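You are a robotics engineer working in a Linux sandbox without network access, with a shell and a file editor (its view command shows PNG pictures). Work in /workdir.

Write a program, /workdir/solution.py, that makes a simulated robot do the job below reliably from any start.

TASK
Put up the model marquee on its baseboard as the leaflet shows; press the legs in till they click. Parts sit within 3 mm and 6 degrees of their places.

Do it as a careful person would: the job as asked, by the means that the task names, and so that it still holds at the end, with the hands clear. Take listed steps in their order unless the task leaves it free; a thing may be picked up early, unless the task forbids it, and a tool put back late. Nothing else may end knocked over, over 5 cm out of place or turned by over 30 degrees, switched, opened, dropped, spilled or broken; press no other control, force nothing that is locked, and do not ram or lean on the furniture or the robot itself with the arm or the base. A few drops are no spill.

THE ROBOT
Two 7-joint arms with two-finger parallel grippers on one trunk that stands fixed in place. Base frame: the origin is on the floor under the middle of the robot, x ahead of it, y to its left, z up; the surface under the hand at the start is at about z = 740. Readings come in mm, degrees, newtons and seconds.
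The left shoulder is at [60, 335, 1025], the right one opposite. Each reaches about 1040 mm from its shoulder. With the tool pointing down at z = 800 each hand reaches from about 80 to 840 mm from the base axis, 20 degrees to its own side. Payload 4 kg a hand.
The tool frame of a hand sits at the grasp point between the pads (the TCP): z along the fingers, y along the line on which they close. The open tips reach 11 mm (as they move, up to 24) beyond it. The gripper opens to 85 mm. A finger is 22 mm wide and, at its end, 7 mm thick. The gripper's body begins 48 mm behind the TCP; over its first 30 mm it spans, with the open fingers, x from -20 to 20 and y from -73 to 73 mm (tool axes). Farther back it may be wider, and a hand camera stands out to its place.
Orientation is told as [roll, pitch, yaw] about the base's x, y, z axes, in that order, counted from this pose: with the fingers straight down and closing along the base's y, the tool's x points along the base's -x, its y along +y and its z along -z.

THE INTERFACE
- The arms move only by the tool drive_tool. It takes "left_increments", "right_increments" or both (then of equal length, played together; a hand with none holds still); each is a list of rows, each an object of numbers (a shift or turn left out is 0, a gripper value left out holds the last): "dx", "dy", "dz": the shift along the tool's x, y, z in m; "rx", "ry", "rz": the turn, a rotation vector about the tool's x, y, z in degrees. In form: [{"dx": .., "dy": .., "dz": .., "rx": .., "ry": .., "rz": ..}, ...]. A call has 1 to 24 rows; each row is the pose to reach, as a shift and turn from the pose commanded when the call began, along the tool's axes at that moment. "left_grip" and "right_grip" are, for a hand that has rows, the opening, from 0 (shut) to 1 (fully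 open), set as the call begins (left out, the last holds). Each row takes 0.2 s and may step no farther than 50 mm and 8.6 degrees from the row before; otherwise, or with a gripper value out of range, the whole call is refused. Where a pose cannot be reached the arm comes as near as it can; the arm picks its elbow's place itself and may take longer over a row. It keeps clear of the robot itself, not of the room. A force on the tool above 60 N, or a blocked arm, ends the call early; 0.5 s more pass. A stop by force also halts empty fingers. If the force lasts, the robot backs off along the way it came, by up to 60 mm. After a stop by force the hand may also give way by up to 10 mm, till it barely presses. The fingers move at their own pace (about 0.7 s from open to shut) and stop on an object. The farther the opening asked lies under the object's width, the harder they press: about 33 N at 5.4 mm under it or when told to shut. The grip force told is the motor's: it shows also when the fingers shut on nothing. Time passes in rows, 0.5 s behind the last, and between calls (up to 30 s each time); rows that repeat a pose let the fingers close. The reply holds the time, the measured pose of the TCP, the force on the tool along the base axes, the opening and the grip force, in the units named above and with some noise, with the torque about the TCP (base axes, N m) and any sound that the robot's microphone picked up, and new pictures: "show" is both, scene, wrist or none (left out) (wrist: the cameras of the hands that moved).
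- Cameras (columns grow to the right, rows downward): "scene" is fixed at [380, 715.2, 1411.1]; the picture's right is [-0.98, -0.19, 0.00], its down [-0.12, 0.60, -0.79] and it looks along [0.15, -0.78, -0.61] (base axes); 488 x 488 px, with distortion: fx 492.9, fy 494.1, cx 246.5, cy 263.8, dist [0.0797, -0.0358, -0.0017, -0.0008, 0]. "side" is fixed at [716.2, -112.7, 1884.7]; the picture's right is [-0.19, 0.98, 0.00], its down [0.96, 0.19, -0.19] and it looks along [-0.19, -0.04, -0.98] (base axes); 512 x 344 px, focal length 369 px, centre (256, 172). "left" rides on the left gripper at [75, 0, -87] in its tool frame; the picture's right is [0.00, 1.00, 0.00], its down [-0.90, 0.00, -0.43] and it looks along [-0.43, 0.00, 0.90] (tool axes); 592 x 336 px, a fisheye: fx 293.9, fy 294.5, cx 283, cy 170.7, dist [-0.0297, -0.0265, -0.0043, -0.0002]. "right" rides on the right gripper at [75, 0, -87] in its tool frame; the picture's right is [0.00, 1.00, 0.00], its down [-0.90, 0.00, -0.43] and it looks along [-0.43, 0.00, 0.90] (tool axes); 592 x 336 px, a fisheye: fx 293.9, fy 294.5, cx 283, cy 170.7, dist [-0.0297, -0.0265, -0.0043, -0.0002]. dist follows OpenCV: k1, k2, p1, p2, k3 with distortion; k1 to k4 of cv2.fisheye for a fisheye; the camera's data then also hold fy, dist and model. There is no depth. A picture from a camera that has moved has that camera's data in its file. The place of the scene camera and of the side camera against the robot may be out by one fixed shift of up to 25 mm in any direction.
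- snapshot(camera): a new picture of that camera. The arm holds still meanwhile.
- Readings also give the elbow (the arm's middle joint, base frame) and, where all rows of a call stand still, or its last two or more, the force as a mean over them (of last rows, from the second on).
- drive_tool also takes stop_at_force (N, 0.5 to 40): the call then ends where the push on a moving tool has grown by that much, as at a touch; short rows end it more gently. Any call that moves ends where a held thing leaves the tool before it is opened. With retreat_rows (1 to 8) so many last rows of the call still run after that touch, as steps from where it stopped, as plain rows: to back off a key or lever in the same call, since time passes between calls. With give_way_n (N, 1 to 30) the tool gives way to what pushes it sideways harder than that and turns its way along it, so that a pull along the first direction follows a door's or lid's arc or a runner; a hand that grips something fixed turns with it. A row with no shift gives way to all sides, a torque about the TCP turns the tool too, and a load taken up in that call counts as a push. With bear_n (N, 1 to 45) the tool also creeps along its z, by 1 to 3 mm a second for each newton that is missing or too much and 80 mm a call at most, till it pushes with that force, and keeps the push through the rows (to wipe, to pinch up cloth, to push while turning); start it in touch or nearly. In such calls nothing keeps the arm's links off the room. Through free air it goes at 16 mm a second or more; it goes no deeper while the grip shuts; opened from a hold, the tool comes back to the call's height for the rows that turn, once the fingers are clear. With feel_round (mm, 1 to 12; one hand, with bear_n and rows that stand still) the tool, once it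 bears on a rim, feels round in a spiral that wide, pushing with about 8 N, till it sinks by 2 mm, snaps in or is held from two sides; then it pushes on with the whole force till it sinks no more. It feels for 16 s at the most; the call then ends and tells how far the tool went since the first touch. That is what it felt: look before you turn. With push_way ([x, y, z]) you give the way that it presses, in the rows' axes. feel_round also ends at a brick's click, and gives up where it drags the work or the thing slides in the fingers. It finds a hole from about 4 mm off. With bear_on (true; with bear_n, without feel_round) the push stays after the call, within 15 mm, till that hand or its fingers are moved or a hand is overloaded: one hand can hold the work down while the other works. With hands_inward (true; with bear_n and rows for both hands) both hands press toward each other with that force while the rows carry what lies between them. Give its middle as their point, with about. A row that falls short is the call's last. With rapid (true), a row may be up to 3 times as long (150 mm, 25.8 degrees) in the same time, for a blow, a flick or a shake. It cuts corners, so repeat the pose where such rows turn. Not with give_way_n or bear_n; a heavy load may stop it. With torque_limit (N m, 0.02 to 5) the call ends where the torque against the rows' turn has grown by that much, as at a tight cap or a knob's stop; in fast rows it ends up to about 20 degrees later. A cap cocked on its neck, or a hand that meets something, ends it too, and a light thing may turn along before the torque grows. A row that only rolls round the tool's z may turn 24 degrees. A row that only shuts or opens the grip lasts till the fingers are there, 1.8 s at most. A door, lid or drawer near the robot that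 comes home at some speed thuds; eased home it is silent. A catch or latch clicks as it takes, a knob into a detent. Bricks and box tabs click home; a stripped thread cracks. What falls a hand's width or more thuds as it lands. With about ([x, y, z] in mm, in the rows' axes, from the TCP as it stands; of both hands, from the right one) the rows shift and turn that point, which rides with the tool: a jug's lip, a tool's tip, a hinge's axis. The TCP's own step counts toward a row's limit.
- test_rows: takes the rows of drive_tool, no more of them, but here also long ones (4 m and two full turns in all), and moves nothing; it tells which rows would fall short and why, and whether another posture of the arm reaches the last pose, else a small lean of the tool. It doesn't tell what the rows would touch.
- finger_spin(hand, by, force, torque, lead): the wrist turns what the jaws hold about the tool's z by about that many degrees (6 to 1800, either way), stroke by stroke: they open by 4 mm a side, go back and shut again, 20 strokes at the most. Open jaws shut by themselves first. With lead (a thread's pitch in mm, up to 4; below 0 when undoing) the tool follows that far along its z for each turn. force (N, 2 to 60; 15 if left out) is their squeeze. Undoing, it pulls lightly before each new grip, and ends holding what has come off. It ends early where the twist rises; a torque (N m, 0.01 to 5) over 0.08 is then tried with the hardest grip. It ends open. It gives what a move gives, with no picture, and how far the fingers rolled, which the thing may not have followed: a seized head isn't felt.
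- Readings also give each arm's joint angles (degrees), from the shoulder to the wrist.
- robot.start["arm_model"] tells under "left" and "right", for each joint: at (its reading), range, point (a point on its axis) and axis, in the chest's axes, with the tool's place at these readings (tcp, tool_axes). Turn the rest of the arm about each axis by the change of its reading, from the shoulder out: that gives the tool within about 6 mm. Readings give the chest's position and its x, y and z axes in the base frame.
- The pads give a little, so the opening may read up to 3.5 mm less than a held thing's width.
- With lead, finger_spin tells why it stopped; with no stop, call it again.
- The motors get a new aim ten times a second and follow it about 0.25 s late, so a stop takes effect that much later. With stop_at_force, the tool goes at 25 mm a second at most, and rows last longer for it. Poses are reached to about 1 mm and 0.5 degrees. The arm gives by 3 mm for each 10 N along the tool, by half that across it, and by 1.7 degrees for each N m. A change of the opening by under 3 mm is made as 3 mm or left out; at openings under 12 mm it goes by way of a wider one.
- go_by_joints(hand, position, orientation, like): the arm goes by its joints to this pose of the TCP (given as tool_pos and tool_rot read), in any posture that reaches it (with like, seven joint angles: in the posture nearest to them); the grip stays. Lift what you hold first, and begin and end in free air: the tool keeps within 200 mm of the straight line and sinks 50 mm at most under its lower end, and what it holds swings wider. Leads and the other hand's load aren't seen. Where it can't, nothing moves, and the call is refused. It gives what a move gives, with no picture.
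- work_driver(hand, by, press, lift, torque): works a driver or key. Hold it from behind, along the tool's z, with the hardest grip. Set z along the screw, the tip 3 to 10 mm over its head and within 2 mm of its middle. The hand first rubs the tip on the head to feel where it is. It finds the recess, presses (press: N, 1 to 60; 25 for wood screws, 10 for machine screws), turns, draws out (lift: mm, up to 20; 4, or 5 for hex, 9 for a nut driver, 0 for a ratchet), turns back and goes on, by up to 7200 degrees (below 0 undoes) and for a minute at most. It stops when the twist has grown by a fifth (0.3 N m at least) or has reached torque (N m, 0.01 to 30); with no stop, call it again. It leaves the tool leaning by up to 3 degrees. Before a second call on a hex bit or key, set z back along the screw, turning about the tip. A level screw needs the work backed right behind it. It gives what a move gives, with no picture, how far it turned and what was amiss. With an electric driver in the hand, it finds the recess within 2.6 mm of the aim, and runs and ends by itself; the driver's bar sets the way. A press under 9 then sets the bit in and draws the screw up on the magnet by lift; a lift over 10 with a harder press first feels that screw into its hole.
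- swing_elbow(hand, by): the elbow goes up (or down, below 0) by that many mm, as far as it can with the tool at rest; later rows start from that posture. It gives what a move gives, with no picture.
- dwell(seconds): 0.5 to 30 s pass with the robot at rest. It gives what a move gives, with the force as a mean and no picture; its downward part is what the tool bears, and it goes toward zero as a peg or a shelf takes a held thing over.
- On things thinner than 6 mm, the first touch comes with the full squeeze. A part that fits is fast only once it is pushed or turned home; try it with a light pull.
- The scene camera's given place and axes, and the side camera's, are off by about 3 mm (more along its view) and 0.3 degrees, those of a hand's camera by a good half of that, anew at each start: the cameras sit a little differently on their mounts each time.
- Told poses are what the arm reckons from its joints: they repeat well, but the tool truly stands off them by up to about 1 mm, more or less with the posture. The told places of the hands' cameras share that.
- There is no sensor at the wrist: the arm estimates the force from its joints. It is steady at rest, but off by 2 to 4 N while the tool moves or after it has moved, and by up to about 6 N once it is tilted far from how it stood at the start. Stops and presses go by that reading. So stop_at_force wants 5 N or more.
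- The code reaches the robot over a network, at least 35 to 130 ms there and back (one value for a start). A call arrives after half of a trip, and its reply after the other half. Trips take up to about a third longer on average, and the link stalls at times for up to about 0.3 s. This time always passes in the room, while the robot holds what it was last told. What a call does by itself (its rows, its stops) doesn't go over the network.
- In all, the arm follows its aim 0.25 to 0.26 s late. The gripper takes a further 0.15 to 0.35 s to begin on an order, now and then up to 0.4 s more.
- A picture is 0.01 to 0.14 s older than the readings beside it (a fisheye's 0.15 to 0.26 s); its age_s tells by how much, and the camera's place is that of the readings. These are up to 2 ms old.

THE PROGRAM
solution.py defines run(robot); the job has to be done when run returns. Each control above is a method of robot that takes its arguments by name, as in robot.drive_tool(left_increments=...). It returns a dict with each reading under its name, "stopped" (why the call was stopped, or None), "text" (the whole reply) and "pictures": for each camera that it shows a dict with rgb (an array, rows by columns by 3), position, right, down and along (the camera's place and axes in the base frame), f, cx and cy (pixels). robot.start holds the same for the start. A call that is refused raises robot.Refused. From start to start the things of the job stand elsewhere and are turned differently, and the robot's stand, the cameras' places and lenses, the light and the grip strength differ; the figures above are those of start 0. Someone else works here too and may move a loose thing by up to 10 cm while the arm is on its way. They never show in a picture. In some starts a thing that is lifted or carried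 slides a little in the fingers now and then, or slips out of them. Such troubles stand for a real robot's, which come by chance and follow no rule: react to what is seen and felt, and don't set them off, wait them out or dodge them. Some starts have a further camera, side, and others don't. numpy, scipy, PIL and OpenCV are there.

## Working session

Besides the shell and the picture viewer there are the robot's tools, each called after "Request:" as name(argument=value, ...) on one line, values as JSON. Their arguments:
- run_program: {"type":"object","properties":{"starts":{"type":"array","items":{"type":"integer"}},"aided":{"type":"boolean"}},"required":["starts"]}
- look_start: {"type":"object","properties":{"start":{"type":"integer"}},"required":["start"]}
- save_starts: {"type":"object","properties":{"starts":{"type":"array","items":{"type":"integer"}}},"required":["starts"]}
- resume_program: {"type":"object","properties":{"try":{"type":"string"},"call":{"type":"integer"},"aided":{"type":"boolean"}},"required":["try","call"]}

Start 0 reads:
t: 0.0
left_tool_pos: [430.7, 159.8, 1062.3]
left_tool_rot: [0.0, -0.1, 0.0]
left_wrist_force: [0.0, 0.0, 0.0]
left_moment: [0.0, 0.0, 0.0]
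left_gripper_width: 85.2
left_grip_force: 0.1
left_joint angles: [-4.0, 17.6, -38.9, 86.7, 11.2, 79.6, 144.4]
left_elbow: [181.8, 345.1, 1427.0]
right_tool_pos: [429.8, -162.9, 1053.2]
right_tool_rot: [0.0, 0.0, 0.0]
right_wrist_force: [0.0, 0.0, 0.0]
right_moment: [0.0, 0.0, 0.0]
right_gripper_width: 85.2
right_grip_force: 0.2
right_joint angles: [-7.6, 18.7, -43.8, 88.2, 13.1, 78.4, 142.7]
right_elbow: [189.0, -354.0, 1424.9]
chest position: [0.0, -0.0, 1025.0]
chest axes: [[1.0, 0.0, 0.0], [0.0, 1.0, 0.0], [0.0, 0.0, 1.0]]
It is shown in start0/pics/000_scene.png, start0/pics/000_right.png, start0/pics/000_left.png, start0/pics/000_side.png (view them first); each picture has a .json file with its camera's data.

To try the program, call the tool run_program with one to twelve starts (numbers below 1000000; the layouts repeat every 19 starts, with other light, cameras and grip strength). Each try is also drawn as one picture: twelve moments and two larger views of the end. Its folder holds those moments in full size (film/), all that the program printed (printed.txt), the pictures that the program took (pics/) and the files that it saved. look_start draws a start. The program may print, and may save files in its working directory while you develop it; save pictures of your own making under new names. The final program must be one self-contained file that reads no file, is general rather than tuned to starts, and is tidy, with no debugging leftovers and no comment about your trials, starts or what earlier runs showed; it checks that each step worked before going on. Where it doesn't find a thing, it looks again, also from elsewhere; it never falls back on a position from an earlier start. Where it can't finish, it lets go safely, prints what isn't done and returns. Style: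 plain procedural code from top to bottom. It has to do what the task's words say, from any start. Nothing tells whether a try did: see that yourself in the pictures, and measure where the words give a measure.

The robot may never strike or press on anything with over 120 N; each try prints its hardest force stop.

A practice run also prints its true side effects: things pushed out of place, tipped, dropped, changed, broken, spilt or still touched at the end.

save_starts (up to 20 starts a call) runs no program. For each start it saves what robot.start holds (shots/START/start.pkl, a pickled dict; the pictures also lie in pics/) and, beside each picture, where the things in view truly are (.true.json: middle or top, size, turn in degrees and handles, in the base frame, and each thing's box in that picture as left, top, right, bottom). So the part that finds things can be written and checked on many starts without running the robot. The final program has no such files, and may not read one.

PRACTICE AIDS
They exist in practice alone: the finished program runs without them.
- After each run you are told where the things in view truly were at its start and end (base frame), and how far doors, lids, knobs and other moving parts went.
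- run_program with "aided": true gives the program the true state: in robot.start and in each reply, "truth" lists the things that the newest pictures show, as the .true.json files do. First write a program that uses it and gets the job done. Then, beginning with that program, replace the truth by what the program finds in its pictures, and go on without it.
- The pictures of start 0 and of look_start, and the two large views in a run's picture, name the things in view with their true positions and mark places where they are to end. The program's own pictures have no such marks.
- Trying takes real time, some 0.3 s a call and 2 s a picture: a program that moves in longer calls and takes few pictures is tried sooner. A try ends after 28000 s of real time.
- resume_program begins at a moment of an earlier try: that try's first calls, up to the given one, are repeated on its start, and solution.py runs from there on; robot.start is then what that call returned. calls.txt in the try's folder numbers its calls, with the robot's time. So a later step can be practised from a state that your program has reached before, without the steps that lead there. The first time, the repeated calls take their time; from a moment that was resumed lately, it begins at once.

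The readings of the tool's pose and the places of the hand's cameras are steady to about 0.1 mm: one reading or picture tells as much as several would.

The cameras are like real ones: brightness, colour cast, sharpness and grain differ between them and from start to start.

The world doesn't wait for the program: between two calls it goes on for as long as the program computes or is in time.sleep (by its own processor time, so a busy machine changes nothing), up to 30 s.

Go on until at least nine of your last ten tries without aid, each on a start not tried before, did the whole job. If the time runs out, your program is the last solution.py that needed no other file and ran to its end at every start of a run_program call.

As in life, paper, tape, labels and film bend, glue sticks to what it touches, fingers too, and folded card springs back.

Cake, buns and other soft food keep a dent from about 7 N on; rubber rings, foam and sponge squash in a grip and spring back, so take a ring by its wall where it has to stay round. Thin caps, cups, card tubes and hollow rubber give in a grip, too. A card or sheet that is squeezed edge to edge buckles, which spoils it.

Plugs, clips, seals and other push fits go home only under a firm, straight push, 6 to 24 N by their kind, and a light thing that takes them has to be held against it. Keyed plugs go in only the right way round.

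```bash
cd /workdir; ls -laR . | head -50; cat start0/pics/*.json; nproc; free -g; python3 -c "import cv2, scipy, numpy; print(cv2.__version__, scipy.__version__, numpy.__version__)"
```

```text
.:
total 16
drwxr-xr-x  4 agent agent 4096 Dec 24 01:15 .
drwxr-xr-x 22 root  root  4096 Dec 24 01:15 ..
drwxr-xr-x  2 agent agent 4096 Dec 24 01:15 pics
drwxr-xr-x  3 agent agent 4096 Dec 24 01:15 start0

./pics:
total 8
drwxr-xr-x 2 agent agent 4096 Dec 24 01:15 .
drwxr-xr-x 4 agent agent 4096 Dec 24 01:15 ..

./start0:
total 12
drwxr-xr-x 3 agent agent 4096 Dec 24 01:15 .
drwxr-xr-x 4 agent agent 4096 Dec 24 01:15 ..
drwxr-xr-x 2 agent agent 4096 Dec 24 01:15 pics

./start0/pics:
total 1328
drwxr-xr-x 2 agent agent   4096 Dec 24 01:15 .
drwxr-xr-x 3 agent agent   4096 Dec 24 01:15 ..
-rw-r--r-- 1 agent agent    274 Jan  1  1970 000_left.json
-rw-r--r-- 1 agent agent 322388 Jan  1  1970 000_left.png
-rw-r--r-- 1 agent agent    274 Jan  1  1970 000_right.json
-rw-r--r-- 1 agent agent 333779 Jan  1  1970 000_right.png
-rw-r--r-- 1 agent agent    277 Jan  1  1970 000_scene.json
-rw-r--r-- 1 agent agent 350087 Jan  1  1970 000_scene.png
-rw-r--r-- 1 agent agent    196 Jan  1  1970 000_side.json
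-rw-r--r-- 1 agent agent 322205 Jan  1  1970 000_side.png
{"position": [355.8, 159.7, 1149.8], "right": [0.0002, 1.0, -0.0001], "down": [0.9021, -0.0001, 0.4315], "along": [0.4315, -0.0002, -0.9021], "f": 293.9, "cx": 283.0, "cy": 170.7, "fy": 294.5, "dist": [-0.0297, -0.0265, -0.0043, -0.0002], "model": "fisheye", "age_s": 0.187}{"position": [355.3, -163.1, 1140.8], "right": [-0.001, 1.0, -0.0011], "down": [0.9028, 0.0015, 0.4299], "along": [0.4299, -0.0005, -0.9028], "f": 293.9, "cx": 283.0, "cy": 170.7, "fy": 294.5, "dist": [-0.0297, -0.0265, -0.0043, -0.0002], "model": "fisheye", "age_s": 0.232}{"position": [380.0, 715.2, 1411.1], "right": [-0.9815, -0.1913, 0.0], "down": [-0.1172, 0.6013, -0.7903], "along": [0.1512, -0.7758, -0.6127], "f": 492.9, "cx": 246.5, "cy": 263.8, "fy": 494.1, "dist": [0.0797, -0.0358, -0.0017, -0.0008, 0], "model": "radial", "age_s": 0.084}{"position": [716.2, -112.7, 1884.7], "right": [-0.193, 0.9812, 0.0], "down": [0.9628, 0.1893, -0.1929], "along": [-0.1892, -0.0372, -0.9812], "f": 369.4, "cx": 256.0, "cy": 172.0, "age_s": 0.041}2
               total        used        free      shared  buff/cache   available
Mem:               3           0           3           0           0           3
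Swap:              0           0           0
4.12.0 1.16.1 2.3.5
```

View /workdir/start0/pics/000_scene.png

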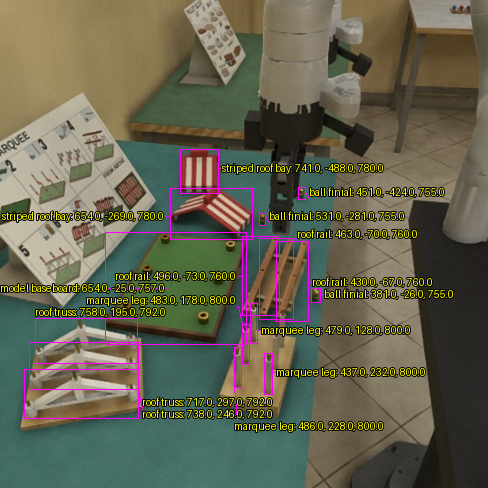

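View /workdir/start0/pics/000_right.png

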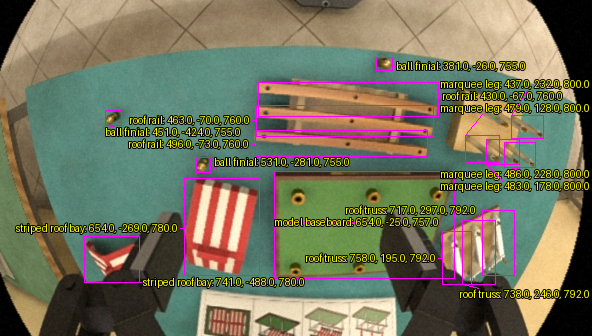

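View /workdir/start0/pics/000_left.png

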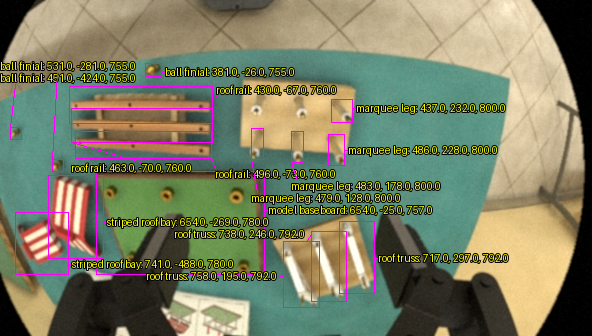

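View /workdir/start0/pics/000_side.png

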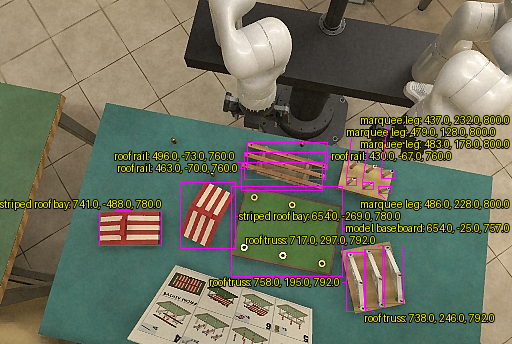

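Request:
save_starts(starts=[0,1,2,3,4,5,6,7,8,9,10,11,12,13,14,15,16,17,18])

```text
shots/0: start.pkl, pics/000_scene.true.json, pics/000_right.true.json, pics/000_left.true.json, pics/000_side.true.json
shots/1: start.pkl, pics/000_scene.true.json, pics/000_right.true.json, pics/000_left.true.json, pics/000_side.true.json
shots/2: start.pkl, pics/000_scene.true.json, pics/000_right.true.json, pics/000_left.true.json, pics/000_side.true.json
shots/3: start.pkl, pics/000_scene.true.json, pics/000_right.true.json, pics/000_left.true.json, pics/000_side.true.json
shots/4: start.pkl, pics/000_scene.true.json, pics/000_right.true.json, pics/000_left.true.json, pics/000_side.true.json
shots/5: start.pkl, pics/000_scene.true.json, pics/000_right.true.json, pics/000_left.true.json, pics/000_side.true.json
shots/6: start.pkl, pics/000_scene.true.json, pics/000_right.true.json, pics/000_left.true.json, pics/000_side.true.json
shots/7: start.pkl, pics/000_scene.true.json, pics/000_right.true.json, pics/000_left.true.json, pics/000_side.true.json
shots/8: start.pkl, pics/000_scene.true.json, pics/000_right.true.json, pics/000_left.true.json, pics/000_side.true.json
shots/9: start.pkl, pics/000_scene.true.json, pics/000_right.true.json, pics/000_left.true.json, pics/000_side.true.json
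shots/10: start.pkl, pics/000_scene.true.json, pics/000_right.true.json, pics/000_left.true.json, pics/000_side.true.json
shots/11: start.pkl, pics/000_scene.true.json, pics/000_right.true.json, pics/000_left.true.json, pics/000_side.true.json
shots/12: start.pkl, pics/000_scene.true.json, pics/000_right.true.json, pics/000_left.true.json, pics/000_side.true.json
shots/13: start.pkl, pics/000_scene.true.json, pics/000_right.true.json, pics/000_left.true.json, pics/000_side.true.json
shots/14: start.pkl, pics/000_scene.true.json, pics/000_right.true.json, pics/000_left.true.json, pics/000_side.true.json
shots/15: start.pkl, pics/000_scene.true.json, pics/000_right.true.json, pics/000_left.true.json, pics/000_side.true.json
shots/16: start.pkl, pics/000_scene.true.json, pics/000_right.true.json, pics/000_left.true.json, pics/000_side.true.json
shots/17: start.pkl, pics/000_scene.true.json, pics/000_right.true.json, pics/000_left.true.json, pics/000_side.true.json
shots/18: start.pkl, pics/000_scene.true.json, pics/000_right.true.json, pics/000_left.true.json, pics/000_side.true.json
```

```bash
cd /workdir; ls shots/0 shots/0/pics; cat shots/0/pics/000_side.true.json; echo; python3 -c "
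import pickle
d=pickle.load(open('shots/0/start.pkl','rb'))
for k,v in d.items():
    if k=='pictures':
        for c,p in v.items(): print(c,{a:(b if a!='rgb' else b.shape) for a,b in p.items()})
    else: print(k,v)
"
```

```text
shots/0:
pics
start.pkl

shots/0/pics:
000_left.json
000_left.png
000_left.true.json
000_right.json
000_right.png
000_right.true.json
000_scene.json
000_scene.png
000_scene.true.json
000_side.json
000_side.png
000_side.true.json
{"time_s": 0.0, "things": [{"name": "model baseboard", "centre": [654.0, -25.0, 757.0], "size": [300.0, 210.0, 34.0], "yaw": -90.0, "tilt": 0, "foot_top_z": [740.0, 774.0], "box": [231, 186, 342, 276]}, {"name": "roof truss", "centre": [717.0, 297.0, 792.0], "size": [14.0, 164.0, 84.0], "yaw": -68.0, "tilt": 0, "foot_top_z": [750.0, 834.0], "box": [382, 245, 403, 303]}, {"name": "roof truss", "centre": [738.0, 246.0, 792.0], "size": [14.0, 164.0, 84.0], "yaw": -68.0, "tilt": 0, "foot_top_z": [750.0, 834.0], "box": [364, 249, 384, 307]}, {"name": "roof truss", "centre": [758.0, 195.0, 792.0], "size": [14.0, 164.0, 84.0], "yaw": -68.0, "tilt": 0, "foot_top_z": [750.0, 834.0], "box": [346, 252, 365, 311]}, {"name": "roof rail", "centre": [430.0, -67.0, 760.0], "size": [254.0, 13.0, 10.0], "yaw": -95.0, "tilt": 0, "foot_top_z": [755.0, 765.0], "box": [247, 142, 327, 169]}, {"name": "roof rail", "centre": [463.0, -70.0, 760.0], "size": [254.0, 13.0, 10.0], "yaw": -95.0, "tilt": 0, "foot_top_z": [755.0, 765.0], "box": [244, 152, 325, 179]}, {"name": "roof rail", "centre": [496.0, -73.0, 760.0], "size": [254.0, 13.0, 10.0], "yaw": -95.0, "tilt": 0, "foot_top_z": [755.0, 765.0], "box": [241, 162, 322, 190]}, {"name": "ball finial", "centre": [381.0, -26.0, 755.0], "size": [15.0, 15.0, 30.0], "yaw": 26.0, "tilt": 0, "foot_top_z":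 [740.0, 770.0]}, {"name": "ball finial", "centre": [451.0, -424.0, 755.0], "size": [15.0, 15.0, 30.0], "yaw": -66.0, "tilt": 0, "foot_top_z": [740.0, 770.0]}, {"name": "ball finial", "centre": [531.0, -281.0, 755.0], "size": [15.0, 15.0, 30.0], "yaw": 31.0, "tilt": 0, "foot_top_z": [740.0, 770.0]}, {"name": "striped roof bay", "centre": [654.0, -269.0, 780.0], "size": [96.0, 174.0, 80.0], "yaw": -104.0, "tilt": 0, "foot_top_z": [740.0, 820.0], "box": [180, 182, 235, 248]}, {"name": "striped roof bay", "centre": [741.0, -488.0, 780.0], "size": [96.0, 174.0, 80.0], "yaw": -168.0, "tilt": 0, "foot_top_z": [740.0, 820.0], "box": [99, 211, 161, 245]}, {"name": "marquee leg", "centre": [486.0, 228.0, 800.0], "size": [10.0, 10.0, 108.0], "yaw": -94.0, "tilt": 0, "foot_top_z": [746.0, 854.0], "box": [378, 186, 391, 193]}, {"name": "marquee leg", "centre": [483.0, 178.0, 800.0], "size": [10.0, 10.0, 108.0], "yaw": -94.0, "tilt": 0, "foot_top_z": [746.0, 854.0], "box": [362, 182, 373, 189]}, {"name": "marquee leg", "centre": [479.0, 128.0, 800.0], "size": [10.0, 10.0, 108.0], "yaw": -94.0, "tilt": 0, "foot_top_z": [746.0, 854.0], "box": [346, 177, 356, 185]}, {"name": "marquee leg", "centre": [437.0, 232.0, 800.0], "size": [10.0, 10.0, 108.0], "yaw": -94.0, "tilt": 0, "foot_top_z": [746.0, 854.0], "box": [381, 169, 394, 178]}]}
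stopped None
text t: 0.0
left_tool_pos: [430.7, 159.8, 1062.3]
left_tool_rot: [0.0, -0.1, 0.0]
left_wrist_force: [0.0, 0.0, 0.0]
left_moment: [0.0, 0.0, 0.0]
left_gripper_width: 85.2
left_grip_force: 0.1
left_joint angles: [-4.0, 17.6, -38.9, 86.7, 11.2, 79.6, 144.4]
left_elbow: [181.8, 345.1, 1427.0]
right_tool_pos: [429.8, -162.9, 1053.2]
right_tool_rot: [0.0, 0.0, 0.0]
right_wrist_force: [0.0, 0.0, 0.0]
right_moment: [0.0, 0.0, 0.0]
right_gripper_width: 85.2
right_grip_force: 0.2
right_joint angles: [-7.6, 18.7, -43.8, 88.2, 13.1, 78.4, 142.7]
right_elbow: [189.0, -354.0, 1424.9]
chest position: [0.0, -0.0, 1025.0]
chest axes: [[1.0, 0.0, 0.0], [0.0, 1.0, 0.0], [0.0, 0.0, 1.0]]
t 0.0
left_tool_pos [430.7, 159.8, 1062.3]
left_tool_rot [0.0, -0.1, 0.0]
left_wrist_force [0.0, 0.0, 0.0]
left_moment [0.0, 0.0, 0.0]
left_gripper_width 85.2
left_grip_force 0.1
left_joint angles [-4.0, 17.6, -38.9, 86.7, 11.2, 79.6, 144.4]
left_elbow [181.8, 345.1, 1427.0]
right_tool_pos [429.8, -162.9, 1053.2]
right_tool_rot [0.0, 0.0, 0.0]
right_wrist_force [0.0, 0.0, 0.0]
right_moment [0.0, 0.0, 0.0]
right_gripper_width 85.2
right_grip_force 0.2
right_joint angles [-7.6, 18.7, -43.8, 88.2, 13.1, 78.4, 142.7]
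right_elbow [189.0, -354.0, 1424.9]
chest position [0.0, -0.0, 1025.0]
chest axes [[1.0, 0.0, 0.0], [0.0, 1.0, 0.0], [0.0, 0.0, 1.0]]
scene {'position': array([ 380. ,  715.2, 1411.1]), 'right': array([-0.9815, -0.1913,  0.    ]), 'down': array([-0.1172,  0.6013, -0.7903]), 'along': array([ 0.1512, -0.7758, -0.6127]), 'f': 492.9, 'cx': 246.5, 'cy': 263.8, 'fy': 494.1, 'dist': array([ 0.0797, -0.0358, -0.0017, -0.0008,  0.    ]), 'model': 'radial', 'age_s': 0.084, 'rgb': (488, 488, 3)}
right {'position': array([ 355.3, -163.1, 1140.8]), 'right': array([-0.001 ,  1.    , -0.0011]), 'down': array([0.9028, 0.0015, 0.4299]), 'along': array([ 4.299e-01, -5.000e-04, -9.028e-01]), 'f': 293.9, 'cx': 283.0, 'cy': 170.7, 'fy': 294.5, 'dist': array([-0.0297, -0.0265, -0.0043, -0.0002]), 'model': 'fisheye', 'age_s': 0.232, 'rgb': (336, 592, 3)}
left {'position': array([ 355.8,  159.7, 1149.8]), 'right': array([ 2.e-04,  1.e+00, -1.e-04]), 'down': array([ 9.021e-01, -1.000e-04,  4.315e-01]), 'along': array([ 4.315e-01, -2.000e-04, -9.021e-01]), 'f': 293.9, 'cx': 283.0, 'cy': 170.7, 'fy': 294.5, 'dist': array([-0.0297, -0.0265, -0.0043, -0.0002]), 'model': 'fisheye', 'age_s': 0.187, 'rgb': (336, 592, 3)}
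side {'position': array([ 716.2, -112.7, 1884.7]), 'right': array([-0.193 ,  0.9812,  0.    ]), 'down': array([ 0.9628,  0.1893, -0.1929]), 'along': array([-0.1892, -0.0372, -0.9812]), 'f': 369.4, 'cx': 256.0, 'cy': 172.0, 'age_s': 0.041, 'rgb': (344, 512, 3)}
arm_model {'left': {'at': [-3.98, 17.58, -38.91, 86.69, 11.18, 79.57, 144.4], 'range': [[-175.0, 175.0], [-126.0, 126.0], [-175.0, 175.0], [2.0, 145.0], [-175.0, 175.0], [-117.0, 117.0], [-175.0, 175.0]], 'point': [[60.0, 330.0, -128.4], [59.6, 335.4, 0.0], [122.6, 346.1, 200.6], [182.5, 345.3, 402.3], [345.7, 220.7, 366.1], [430.3, 159.9, 347.1], [430.5, 159.8, 179.6]], 'axis': [[0.0, 0.0, -1.0], [-0.0695, 0.9976, 0.0], [0.3013, 0.021, 0.9533], [0.5433, 0.8178, -0.1897], [0.7997, -0.5729, -0.1796], [0.5825, 0.8128, 0.0011], [0.0018, 0.0001, -1.0]], 'slides': [False, False, False, False, False, False, False], 'tcp': [430.8, 159.8, 37.6], 'tool_axes': [[-1.0, 0.0005, -0.0018], [0.0005, 1.0, 0.0001], [0.0018, 0.0001, -1.0]]}, 'right': {'at': [-7.61, 18.7, -43.75, 88.22, 13.13, 78.37, 142.74], 'range': [[-175.0, 175.0], [-126.0, 126.0], [-175.0, 175.0], [2.0, 145.0], [-175.0, 175.0], [-117.0, 117.0], [-175.0, 175.0]], 'point': [[60.0, -330.0, -128.4], [59.3, -335.3, 0.0], [125.3, -350.6, 199.3], [188.6, -354.4, 400.0], [347.5, -225.6, 359.3], [429.9, -162.7, 337.9], [429.9, -162.7, 170.4]], 'axis': [[0.0, 0.0, 1.0], [0.1325, 0.9912, 0.0], [-0.3177, 0.0425, -0.9472], [-0.5536, 0.8027, 0.2217], [-0.7793, -0.5932, 0.202], [-0.6058, 0.7956, -0.0007], [-0.0001, 0.0008, 1.0]], 'slides': [False, False, False, False, False, False, False], 'tcp': [429.9, -162.8, 28.4], 'tool_axes': [[-1.0, -0.0005, -0.0001], [-0.0005, 1.0, -0.0008], [0.0001, -0.0008, -1.0]]}}
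```

```bash
cd /workdir; mkdir -p dev tmp; cat > dev/list.py <<'E'
import json,glob,sys
for s in range(19):
    th={}
    for f in glob.glob(f'shots/{s}/pics/*.true.json'):
        for t in json.load(open(f))['things']:
            th[(t['name'],tuple(t['centre']))]=t
    print('== start',s)
    by={}
    for k in sorted(th):
        t=th[k]
        by.setdefault((t['name'],tuple(t['size']),tuple(t['foot_top_z'])),[]).append((int(t['centre'][0]),int(t['centre'][1]),int(t['yaw']),t['tilt']) )
        ex=set(t)-{'name','centre','size','yaw','tilt','foot_top_z','box'}
        if ex: print(ex)
    for k,v in by.items(): print('  ',k,[x[:3] if x[3]==0 else x for x in v])
E
python3 dev/list.py
```

```text
== start 0
   ('ball finial', (15.0, 15.0, 30.0), (740.0, 770.0)) [(381, -26, 26), (451, -424, -66), (531, -281, 31)]
   ('marquee leg', (10.0, 10.0, 108.0), (746.0, 854.0)) [(437, 232, -94), (479, 128, -94), (483, 178, -94), (486, 228, -94)]
   ('model baseboard', (300.0, 210.0, 34.0), (740.0, 774.0)) [(654, -25, -90)]
   ('roof rail', (254.0, 13.0, 10.0), (755.0, 765.0)) [(430, -67, -95), (463, -70, -95), (496, -73, -95)]
   ('roof truss', (14.0, 164.0, 84.0), (750.0, 834.0)) [(717, 297, -68), (738, 246, -68), (758, 195, -68)]
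   ('striped roof bay', (96.0, 174.0, 80.0), (740.0, 820.0)) [(654, -269, -104), (741, -488, -168)]
== start 1
   ('ball finial', (15.0, 15.0, 30.0), (740.0, 770.0)) [(446, -325, -89), (463, -381, -36), (485, -470, 164)]
   ('marquee leg', (10.0, 10.0, 108.0), (746.0, 854.0)) [(415, 239, -82), (465, 246, -82), (472, 196, -82), (479, 147, -82)]
   ('model baseboard', (300.0, 210.0, 34.0), (740.0, 774.0)) [(643, -87, -99)]
   ('roof rail', (254.0, 13.0, 10.0), (755.0, 765.0)) [(405, -111, -94), (438, -114, -94), (471, -116, -94)]
   ('roof truss', (14.0, 164.0, 84.0), (750.0, 834.0)) [(664, 255, -72), (681, 203, -72), (698, 150, -72)]
   ('striped roof bay', (96.0, 174.0, 80.0), (740.0, 820.0)) [(690, -338, -77), (691, -599, 85)]
== start 2
   ('ball finial', (15.0, 15.0, 30.0), (740.0, 770.0)) [(288, -254, 59), (320, -497, -73), (342, -316, -161)]
   ('marquee leg', (10.0, 10.0, 108.0), (746.0, 854.0)) [(267, 221, -67), (313, 241, -67), (332, 195, -67), (352, 149, -67)]
   ('model baseboard', (300.0, 210.0, 34.0), (740.0, 774.0)) [(522, -40, -94)]
   ('roof rail', (254.0, 13.0, 10.0), (755.0, 765.0)) [(282, -56, -83), (315, -52, -83), (348, -48, -83)]
   ('roof truss', (14.0, 164.0, 84.0), (750.0, 834.0)) [(509, 321, -86), (513, 266, -86), (516, 211, -86)]
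   ('striped roof bay', (96.0, 174.0, 80.0), (740.0, 820.0)) [(482, -291, -103), (487, -499, 26)]
== start 3
   ('ball finial', (15.0, 15.0, 30.0), (740.0, 770.0)) [(363, -306, -101), (396, -198, -15), (401, -269, -110)]
   ('marquee leg', (10.0, 10.0, 108.0), (746.0, 854.0)) [(386, 285, -73), (434, 300, -73), (449, 252, -73), (463, 205, -73)]
   ('model baseboard', (300.0, 210.0, 34.0), (740.0, 774.0)) [(599, -23, -94)]
   ('roof rail', (254.0, 13.0, 10.0), (755.0, 765.0)) [(385, -5, -88), (418, -4, -88), (451, -3, -88)]
   ('roof truss', (14.0, 164.0, 84.0), (750.0, 834.0)) [(694, 316, -83), (701, 261, -83), (707, 206, -83)]
   ('striped roof bay', (96.0, 174.0, 80.0), (740.0, 820.0)) [(530, -411, -88), (737, -297, 4)]
== start 4
   ('ball finial', (15.0, 15.0, 30.0), (740.0, 770.0)) [(409, -381, -148), (475, -326, -169), (711, -429, 28)]
   ('marquee leg', (10.0, 10.0, 108.0), (746.0, 854.0)) [(469, 141, -93), (514, 39, -93), (516, 89, -93), (519, 139, -93)]
   ('model baseboard', (300.0, 210.0, 34.0), (740.0, 774.0)) [(680, -145, -92)]
   ('roof rail', (254.0, 13.0, 10.0), (755.0, 765.0)) [(438, -159, -103), (470, -167, -103), (502, -174, -103)]
   ('roof truss', (14.0, 164.0, 84.0), (750.0, 834.0)) [(667, 113, -105), (681, 166, -105), (695, 219, -105)]
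   ('striped roof bay', (96.0, 174.0, 80.0), (740.0, 820.0)) [(567, -551, -162), (590, -381, -95)]
== start 5
   ('ball finial', (15.0, 15.0, 30.0), (740.0, 770.0)) [(426, -336, 133), (508, -470, 4), (705, -243, 58)]
   ('marquee leg', (10.0, 10.0, 108.0), (746.0, 854.0)) [(323, 356, -98), (359, 251, -98), (366, 300, -98), (373, 350, -98)]
   ('model baseboard', (300.0, 210.0, 34.0), (740.0, 774.0)) [(558, 5, -91)]
   ('roof rail', (254.0, 13.0, 10.0), (755.0, 765.0)) [(331, 15, -99), (364, 10, -99), (397, 5, -99)]
   ('roof truss', (14.0, 164.0, 84.0), (750.0, 834.0)) [(566, 238, -105), (580, 291, -105), (594, 344, -105)]
   ('striped roof bay', (96.0, 174.0, 80.0), (740.0, 820.0)) [(535, -226, 87), (597, -386, 83)]
== start 6
   ('ball finial', (15.0, 15.0, 30.0), (740.0, 770.0)) [(317, -257, 44), (395, -236, 75), (396, -401, 33)]
   ('marquee leg', (10.0, 10.0, 108.0), (746.0, 854.0)) [(341, 236, -84), (391, 240, -84), (396, 191, -84), (400, 141, -84)]
   ('model baseboard', (300.0, 210.0, 34.0), (740.0, 774.0)) [(563, -83, -86)]
   ('roof rail', (254.0, 13.0, 10.0), (755.0, 765.0)) [(309, -57, -86), (342, -55, -86), (375, -53, -86)]
   ('roof truss', (14.0, 164.0, 84.0), (750.0, 834.0)) [(545, 256, -72), (562, 203, -72), (579, 151, -72)]
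   ('striped roof bay', (96.0, 174.0, 80.0), (740.0, 820.0)) [(447, -556, 177), (506, -323, -90)]
== start 7
   ('ball finial', (15.0, 15.0, 30.0), (740.0, 770.0)) [(333, -435, -140), (347, -235, 102), (363, -363, -14)]
   ('marquee leg', (10.0, 10.0, 108.0), (746.0, 854.0)) [(312, 221, -89), (362, 222, -89), (363, 172, -89), (364, 122, -89)]
   ('model baseboard', (300.0, 210.0, 34.0), (740.0, 774.0)) [(548, -25, -87)]
   ('roof rail', (254.0, 13.0, 10.0), (755.0, 765.0)) [(334, -56, -94), (367, -59, -94), (400, -61, -94)]
   ('roof truss', (14.0, 164.0, 84.0), (750.0, 834.0)) [(529, 309, -87), (531, 254, -87), (534, 200, -87)]
   ('striped roof bay', (96.0, 174.0, 80.0), (740.0, 820.0)) [(564, -277, 82), (658, -460, -82)]
== start 8
   ('ball finial', (15.0, 15.0, 30.0), (740.0, 770.0)) [(423, -215, -94), (650, -414, 60), (815, -250, 180)]
   ('marquee leg', (10.0, 10.0, 108.0), (746.0, 854.0)) [(434, 298, -101), (465, 190, -101), (474, 239, -101), (483, 288, -101)]
   ('model baseboard', (300.0, 210.0, 34.0), (740.0, 774.0)) [(684, -47, -79)]
   ('roof rail', (254.0, 13.0, 10.0), (755.0, 765.0)) [(456, -15, -89), (489, -15, -89), (522, -14, -89)]
   ('roof truss', (14.0, 164.0, 84.0), (750.0, 834.0)) [(639, 317, -81), (647, 263, -81), (656, 209, -81)]
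   ('striped roof bay', (96.0, 174.0, 80.0), (740.0, 820.0)) [(534, -499, 7), (635, -285, -90)]
== start 9
   ('ball finial', (15.0, 15.0, 30.0), (740.0, 770.0)) [(407, -381, -111), (451, -458, -17), (503, -503, 38)]
   ('marquee leg', (10.0, 10.0, 108.0), (746.0, 854.0)) [(428, 120, -91), (476, 19, -91), (477, 69, -91), (478, 119, -91)]
   ('model baseboard', (300.0, 210.0, 34.0), (740.0, 774.0)) [(646, -142, -89)]
   ('roof rail', (254.0, 13.0, 10.0), (755.0, 765.0)) [(419, -179, -89), (452, -178, -89), (485, -178, -89)]
   ('roof truss', (14.0, 164.0, 84.0), (750.0, 834.0)) [(705, 206, -70), (724, 155, -70), (743, 103, -70)]
   ('striped roof bay', (96.0, 174.0, 80.0), (740.0, 820.0)) [(572, -376, -90), (643, -535, 130)]
== start 10
   ('ball finial', (15.0, 15.0, 30.0), (740.0, 770.0)) [(348, -252, -148), (380, -491, 35), (408, -203, 169)]
   ('marquee leg', (10.0, 10.0, 108.0), (746.0, 854.0)) [(372, 256, -80), (421, 264, -80), (430, 215, -80), (438, 166, -80)]
   ('model baseboard', (300.0, 210.0, 34.0), (740.0, 774.0)) [(625, -45, 98)]
   ('roof rail', (254.0, 13.0, 10.0), (755.0, 765.0)) [(381, -31, -77), (413, -24, -77), (445, -17, -77)]
   ('roof truss', (14.0, 164.0, 84.0), (750.0, 834.0)) [(627, 296, -79), (637, 242, -79), (647, 188, -79)]
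   ('striped roof bay', (96.0, 174.0, 80.0), (740.0, 820.0)) [(564, -354, 14), (710, -370, 2)]
== start 11
   ('ball finial', (15.0, 15.0, 30.0), (740.0, 770.0)) [(297, -272, -15), (338, -269, 3), (380, -52, 127)]
   ('marquee leg', (10.0, 10.0, 108.0), (746.0, 854.0)) [(279, 234, -93), (324, 132, -93), (326, 182, -93), (328, 232, -93)]
   ('model baseboard', (300.0, 210.0, 34.0), (740.0, 774.0)) [(525, -50, -89)]
   ('roof rail', (254.0, 13.0, 10.0), (755.0, 765.0)) [(262, -64, -93), (295, -65, -93), (328, -67, -93)]
   ('roof truss', (14.0, 164.0, 84.0), (750.0, 834.0)) [(529, 181, -112), (549, 232, -112), (570, 283, -112)]
   ('striped roof bay', (96.0, 174.0, 80.0), (740.0, 820.0)) [(458, -549, 143), (465, -300, 76)]
== start 12
   ('ball finial', (15.0, 15.0, 30.0), (740.0, 770.0)) [(396, -446, 120), (413, -371, -28), (432, -313, 178)]
   ('marquee leg', (10.0, 10.0, 108.0), (746.0, 854.0)) [(422, 258, -91), (471, 157, -91), (471, 207, -91), (472, 257, -91)]
   ('model baseboard', (300.0, 210.0, 34.0), (740.0, 774.0)) [(612, -82, -85)]
   ('roof rail', (254.0, 13.0, 10.0), (755.0, 765.0)) [(391, -87, -91), (424, -87, -91), (457, -88, -91)]
   ('roof truss', (14.0, 164.0, 84.0), (750.0, 834.0)) [(669, 150, -101), (679, 204, -101), (689, 258, -101)]
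   ('striped roof bay', (96.0, 174.0, 80.0), (740.0, 820.0)) [(658, -334, -97), (695, -535, 34)]
== start 13
   ('ball finial', (15.0, 15.0, 30.0), (740.0, 770.0)) [(331, -256, 24), (352, -423, -13), (352, -339, 88)]
   ('marquee leg', (10.0, 10.0, 108.0), (746.0, 854.0)) [(274, 187, -77), (323, 199, -77), (334, 150, -77), (346, 102, -77)]
   ('model baseboard', (300.0, 210.0, 34.0), (740.0, 774.0)) [(509, -103, -91)]
   ('roof rail', (254.0, 13.0, 10.0), (755.0, 765.0)) [(272, -104, -83), (305, -100, -83), (338, -96, -83)]
   ('roof truss', (14.0, 164.0, 84.0), (750.0, 834.0)) [(592, 215, -79), (603, 161, -79), (614, 107, -79)]
   ('striped roof bay', (96.0, 174.0, 80.0), (740.0, 820.0)) [(473, -571, -10), (506, -346, -76)]
== start 14
   ('ball finial', (15.0, 15.0, 30.0), (740.0, 770.0)) [(314, -175, 56), (343, -411, -114), (367, -169, -26)]
   ('marquee leg', (10.0, 10.0, 108.0), (746.0, 854.0)) [(367, 385, -89), (417, 386, -89), (418, 286, -89), (418, 336, -89)]
   ('model baseboard', (300.0, 210.0, 34.0), (740.0, 774.0)) [(546, 3, -79)]
   ('roof rail', (254.0, 13.0, 10.0), (755.0, 765.0)) [(300, -14, -90), (333, -14, -90), (366, -14, -90)]
   ('roof truss', (14.0, 164.0, 84.0), (750.0, 834.0)) [(550, 249, -92), (552, 304, -92), (555, 359, -92)]
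   ('striped roof bay', (96.0, 174.0, 80.0), (740.0, 820.0)) [(533, -417, 32), (563, -238, -84)]
== start 15
   ('ball finial', (15.0, 15.0, 30.0), (740.0, 770.0)) [(356, -512, 46), (382, -303, -140), (422, -328, -43)]
   ('marquee leg', (10.0, 10.0, 108.0), (746.0, 854.0)) [(320, 287, -75), (368, 300, -75), (381, 251, -75), (393, 203, -75)]
   ('model baseboard', (300.0, 210.0, 34.0), (740.0, 774.0)) [(561, -35, -96)]
   ('roof rail', (254.0, 13.0, 10.0), (755.0, 765.0)) [(335, -48, -86), (368, -46, -86), (401, -44, -86)]
   ('roof truss', (14.0, 164.0, 84.0), (750.0, 834.0)) [(589, 277, -89), (590, 167, -89), (590, 222, -89)]
   ('striped roof bay', (96.0, 174.0, 80.0), (740.0, 820.0)) [(553, -459, 33), (575, -281, -98)]
== start 16
   ('ball finial', (15.0, 15.0, 30.0), (740.0, 770.0)) [(371, -149, 64), (388, -243, -162), (482, -329, -131)]
   ('marquee leg', (10.0, 10.0, 108.0), (746.0, 854.0)) [(362, 332, -81), (411, 340, -81), (420, 291, -81), (428, 242, -81)]
   ('model baseboard', (300.0, 210.0, 34.0), (740.0, 774.0)) [(592, 33, -92)]
   ('roof rail', (254.0, 13.0, 10.0), (755.0, 765.0)) [(358, 22, -89), (391, 23, -89), (424, 23, -89)]
   ('roof truss', (14.0, 164.0, 84.0), (750.0, 834.0)) [(597, 388, -61), (624, 340, -61), (651, 292, -61)]
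   ('striped roof bay', (96.0, 174.0, 80.0), (740.0, 820.0)) [(606, -215, 98), (679, -413, -47)]
== start 17
   ('ball finial', (15.0, 15.0, 30.0), (740.0, 770.0)) [(384, -309, 31), (389, -403, -125), (405, -525, -46)]
   ('marquee leg', (10.0, 10.0, 108.0), (746.0, 854.0)) [(386, 214, -80), (436, 223, -80), (445, 174, -80), (454, 125, -80)]
   ('model baseboard', (300.0, 210.0, 34.0), (740.0, 774.0)) [(609, -134, -90)]
   ('roof rail', (254.0, 13.0, 10.0), (755.0, 765.0)) [(370, -68, -80), (403, -62, -80), (435, -57, -80)]
   ('roof truss', (14.0, 164.0, 84.0), (750.0, 834.0)) [(621, 194, -64), (645, 144, -64), (669, 94, -64)]
   ('striped roof bay', (96.0, 174.0, 80.0), (740.0, 820.0)) [(537, -590, 26), (606, -377, -95)]
== start 18
   ('ball finial', (15.0, 15.0, 30.0), (740.0, 770.0)) [(360, -353, 8), (364, -245, 134), (445, -339, 116)]
   ('marquee leg', (10.0, 10.0, 108.0), (746.0, 854.0)) [(366, 396, -98), (401, 290, -98), (408, 339, -98), (415, 389, -98)]
   ('model baseboard', (300.0, 210.0, 34.0), (740.0, 774.0)) [(576, 52, 105)]
   ('roof rail', (254.0, 13.0, 10.0), (755.0, 765.0)) [(313, 101, -94), (346, 99, -94), (379, 97, -94)]
   ('roof truss', (14.0, 164.0, 84.0), (750.0, 834.0)) [(576, 407, -78), (587, 353, -78), (598, 299, -78)]
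   ('striped roof bay', (96.0, 174.0, 80.0), (740.0, 820.0)) [(584, -210, -85), (592, -389, -96)]
```

```bash
cd /workdir; python3 -c "
from PIL import Image
im=Image.new('RGB',(512*3,344*4))
for s in range(12):
    a=Image.open(f'shots/{s}/pics/000_side.png'); print(a.size, Image.open(f'shots/{s}/pics/000_left.png').size, Image.open(f'shots/{s}/pics/000_scene.png').size)
    im.paste(a,((s%3)*512,(s//3)*344))
im.save('tmp/m.png')
Image.open('shots/0/pics/000_scene.png').resize((1464,1464),Image.LANCZOS).save('tmp/a.png')
"
```

```text
(512, 344) (592, 336) (488, 488)
(512, 344) (592, 336) (488, 488)
(512, 344) (592, 336) (488, 488)
(512, 344) (592, 336) (488, 488)
(512, 344) (592, 336) (488, 488)
(512, 344) (592, 336) (488, 488)
(512, 344) (592, 336) (488, 488)
(512, 344) (592, 336) (488, 488)
(512, 344) (592, 336) (488, 488)
(512, 344) (592, 336) (488, 488)
(512, 344) (592, 336) (488, 488)
(512, 344) (592, 336) (488, 488)
```

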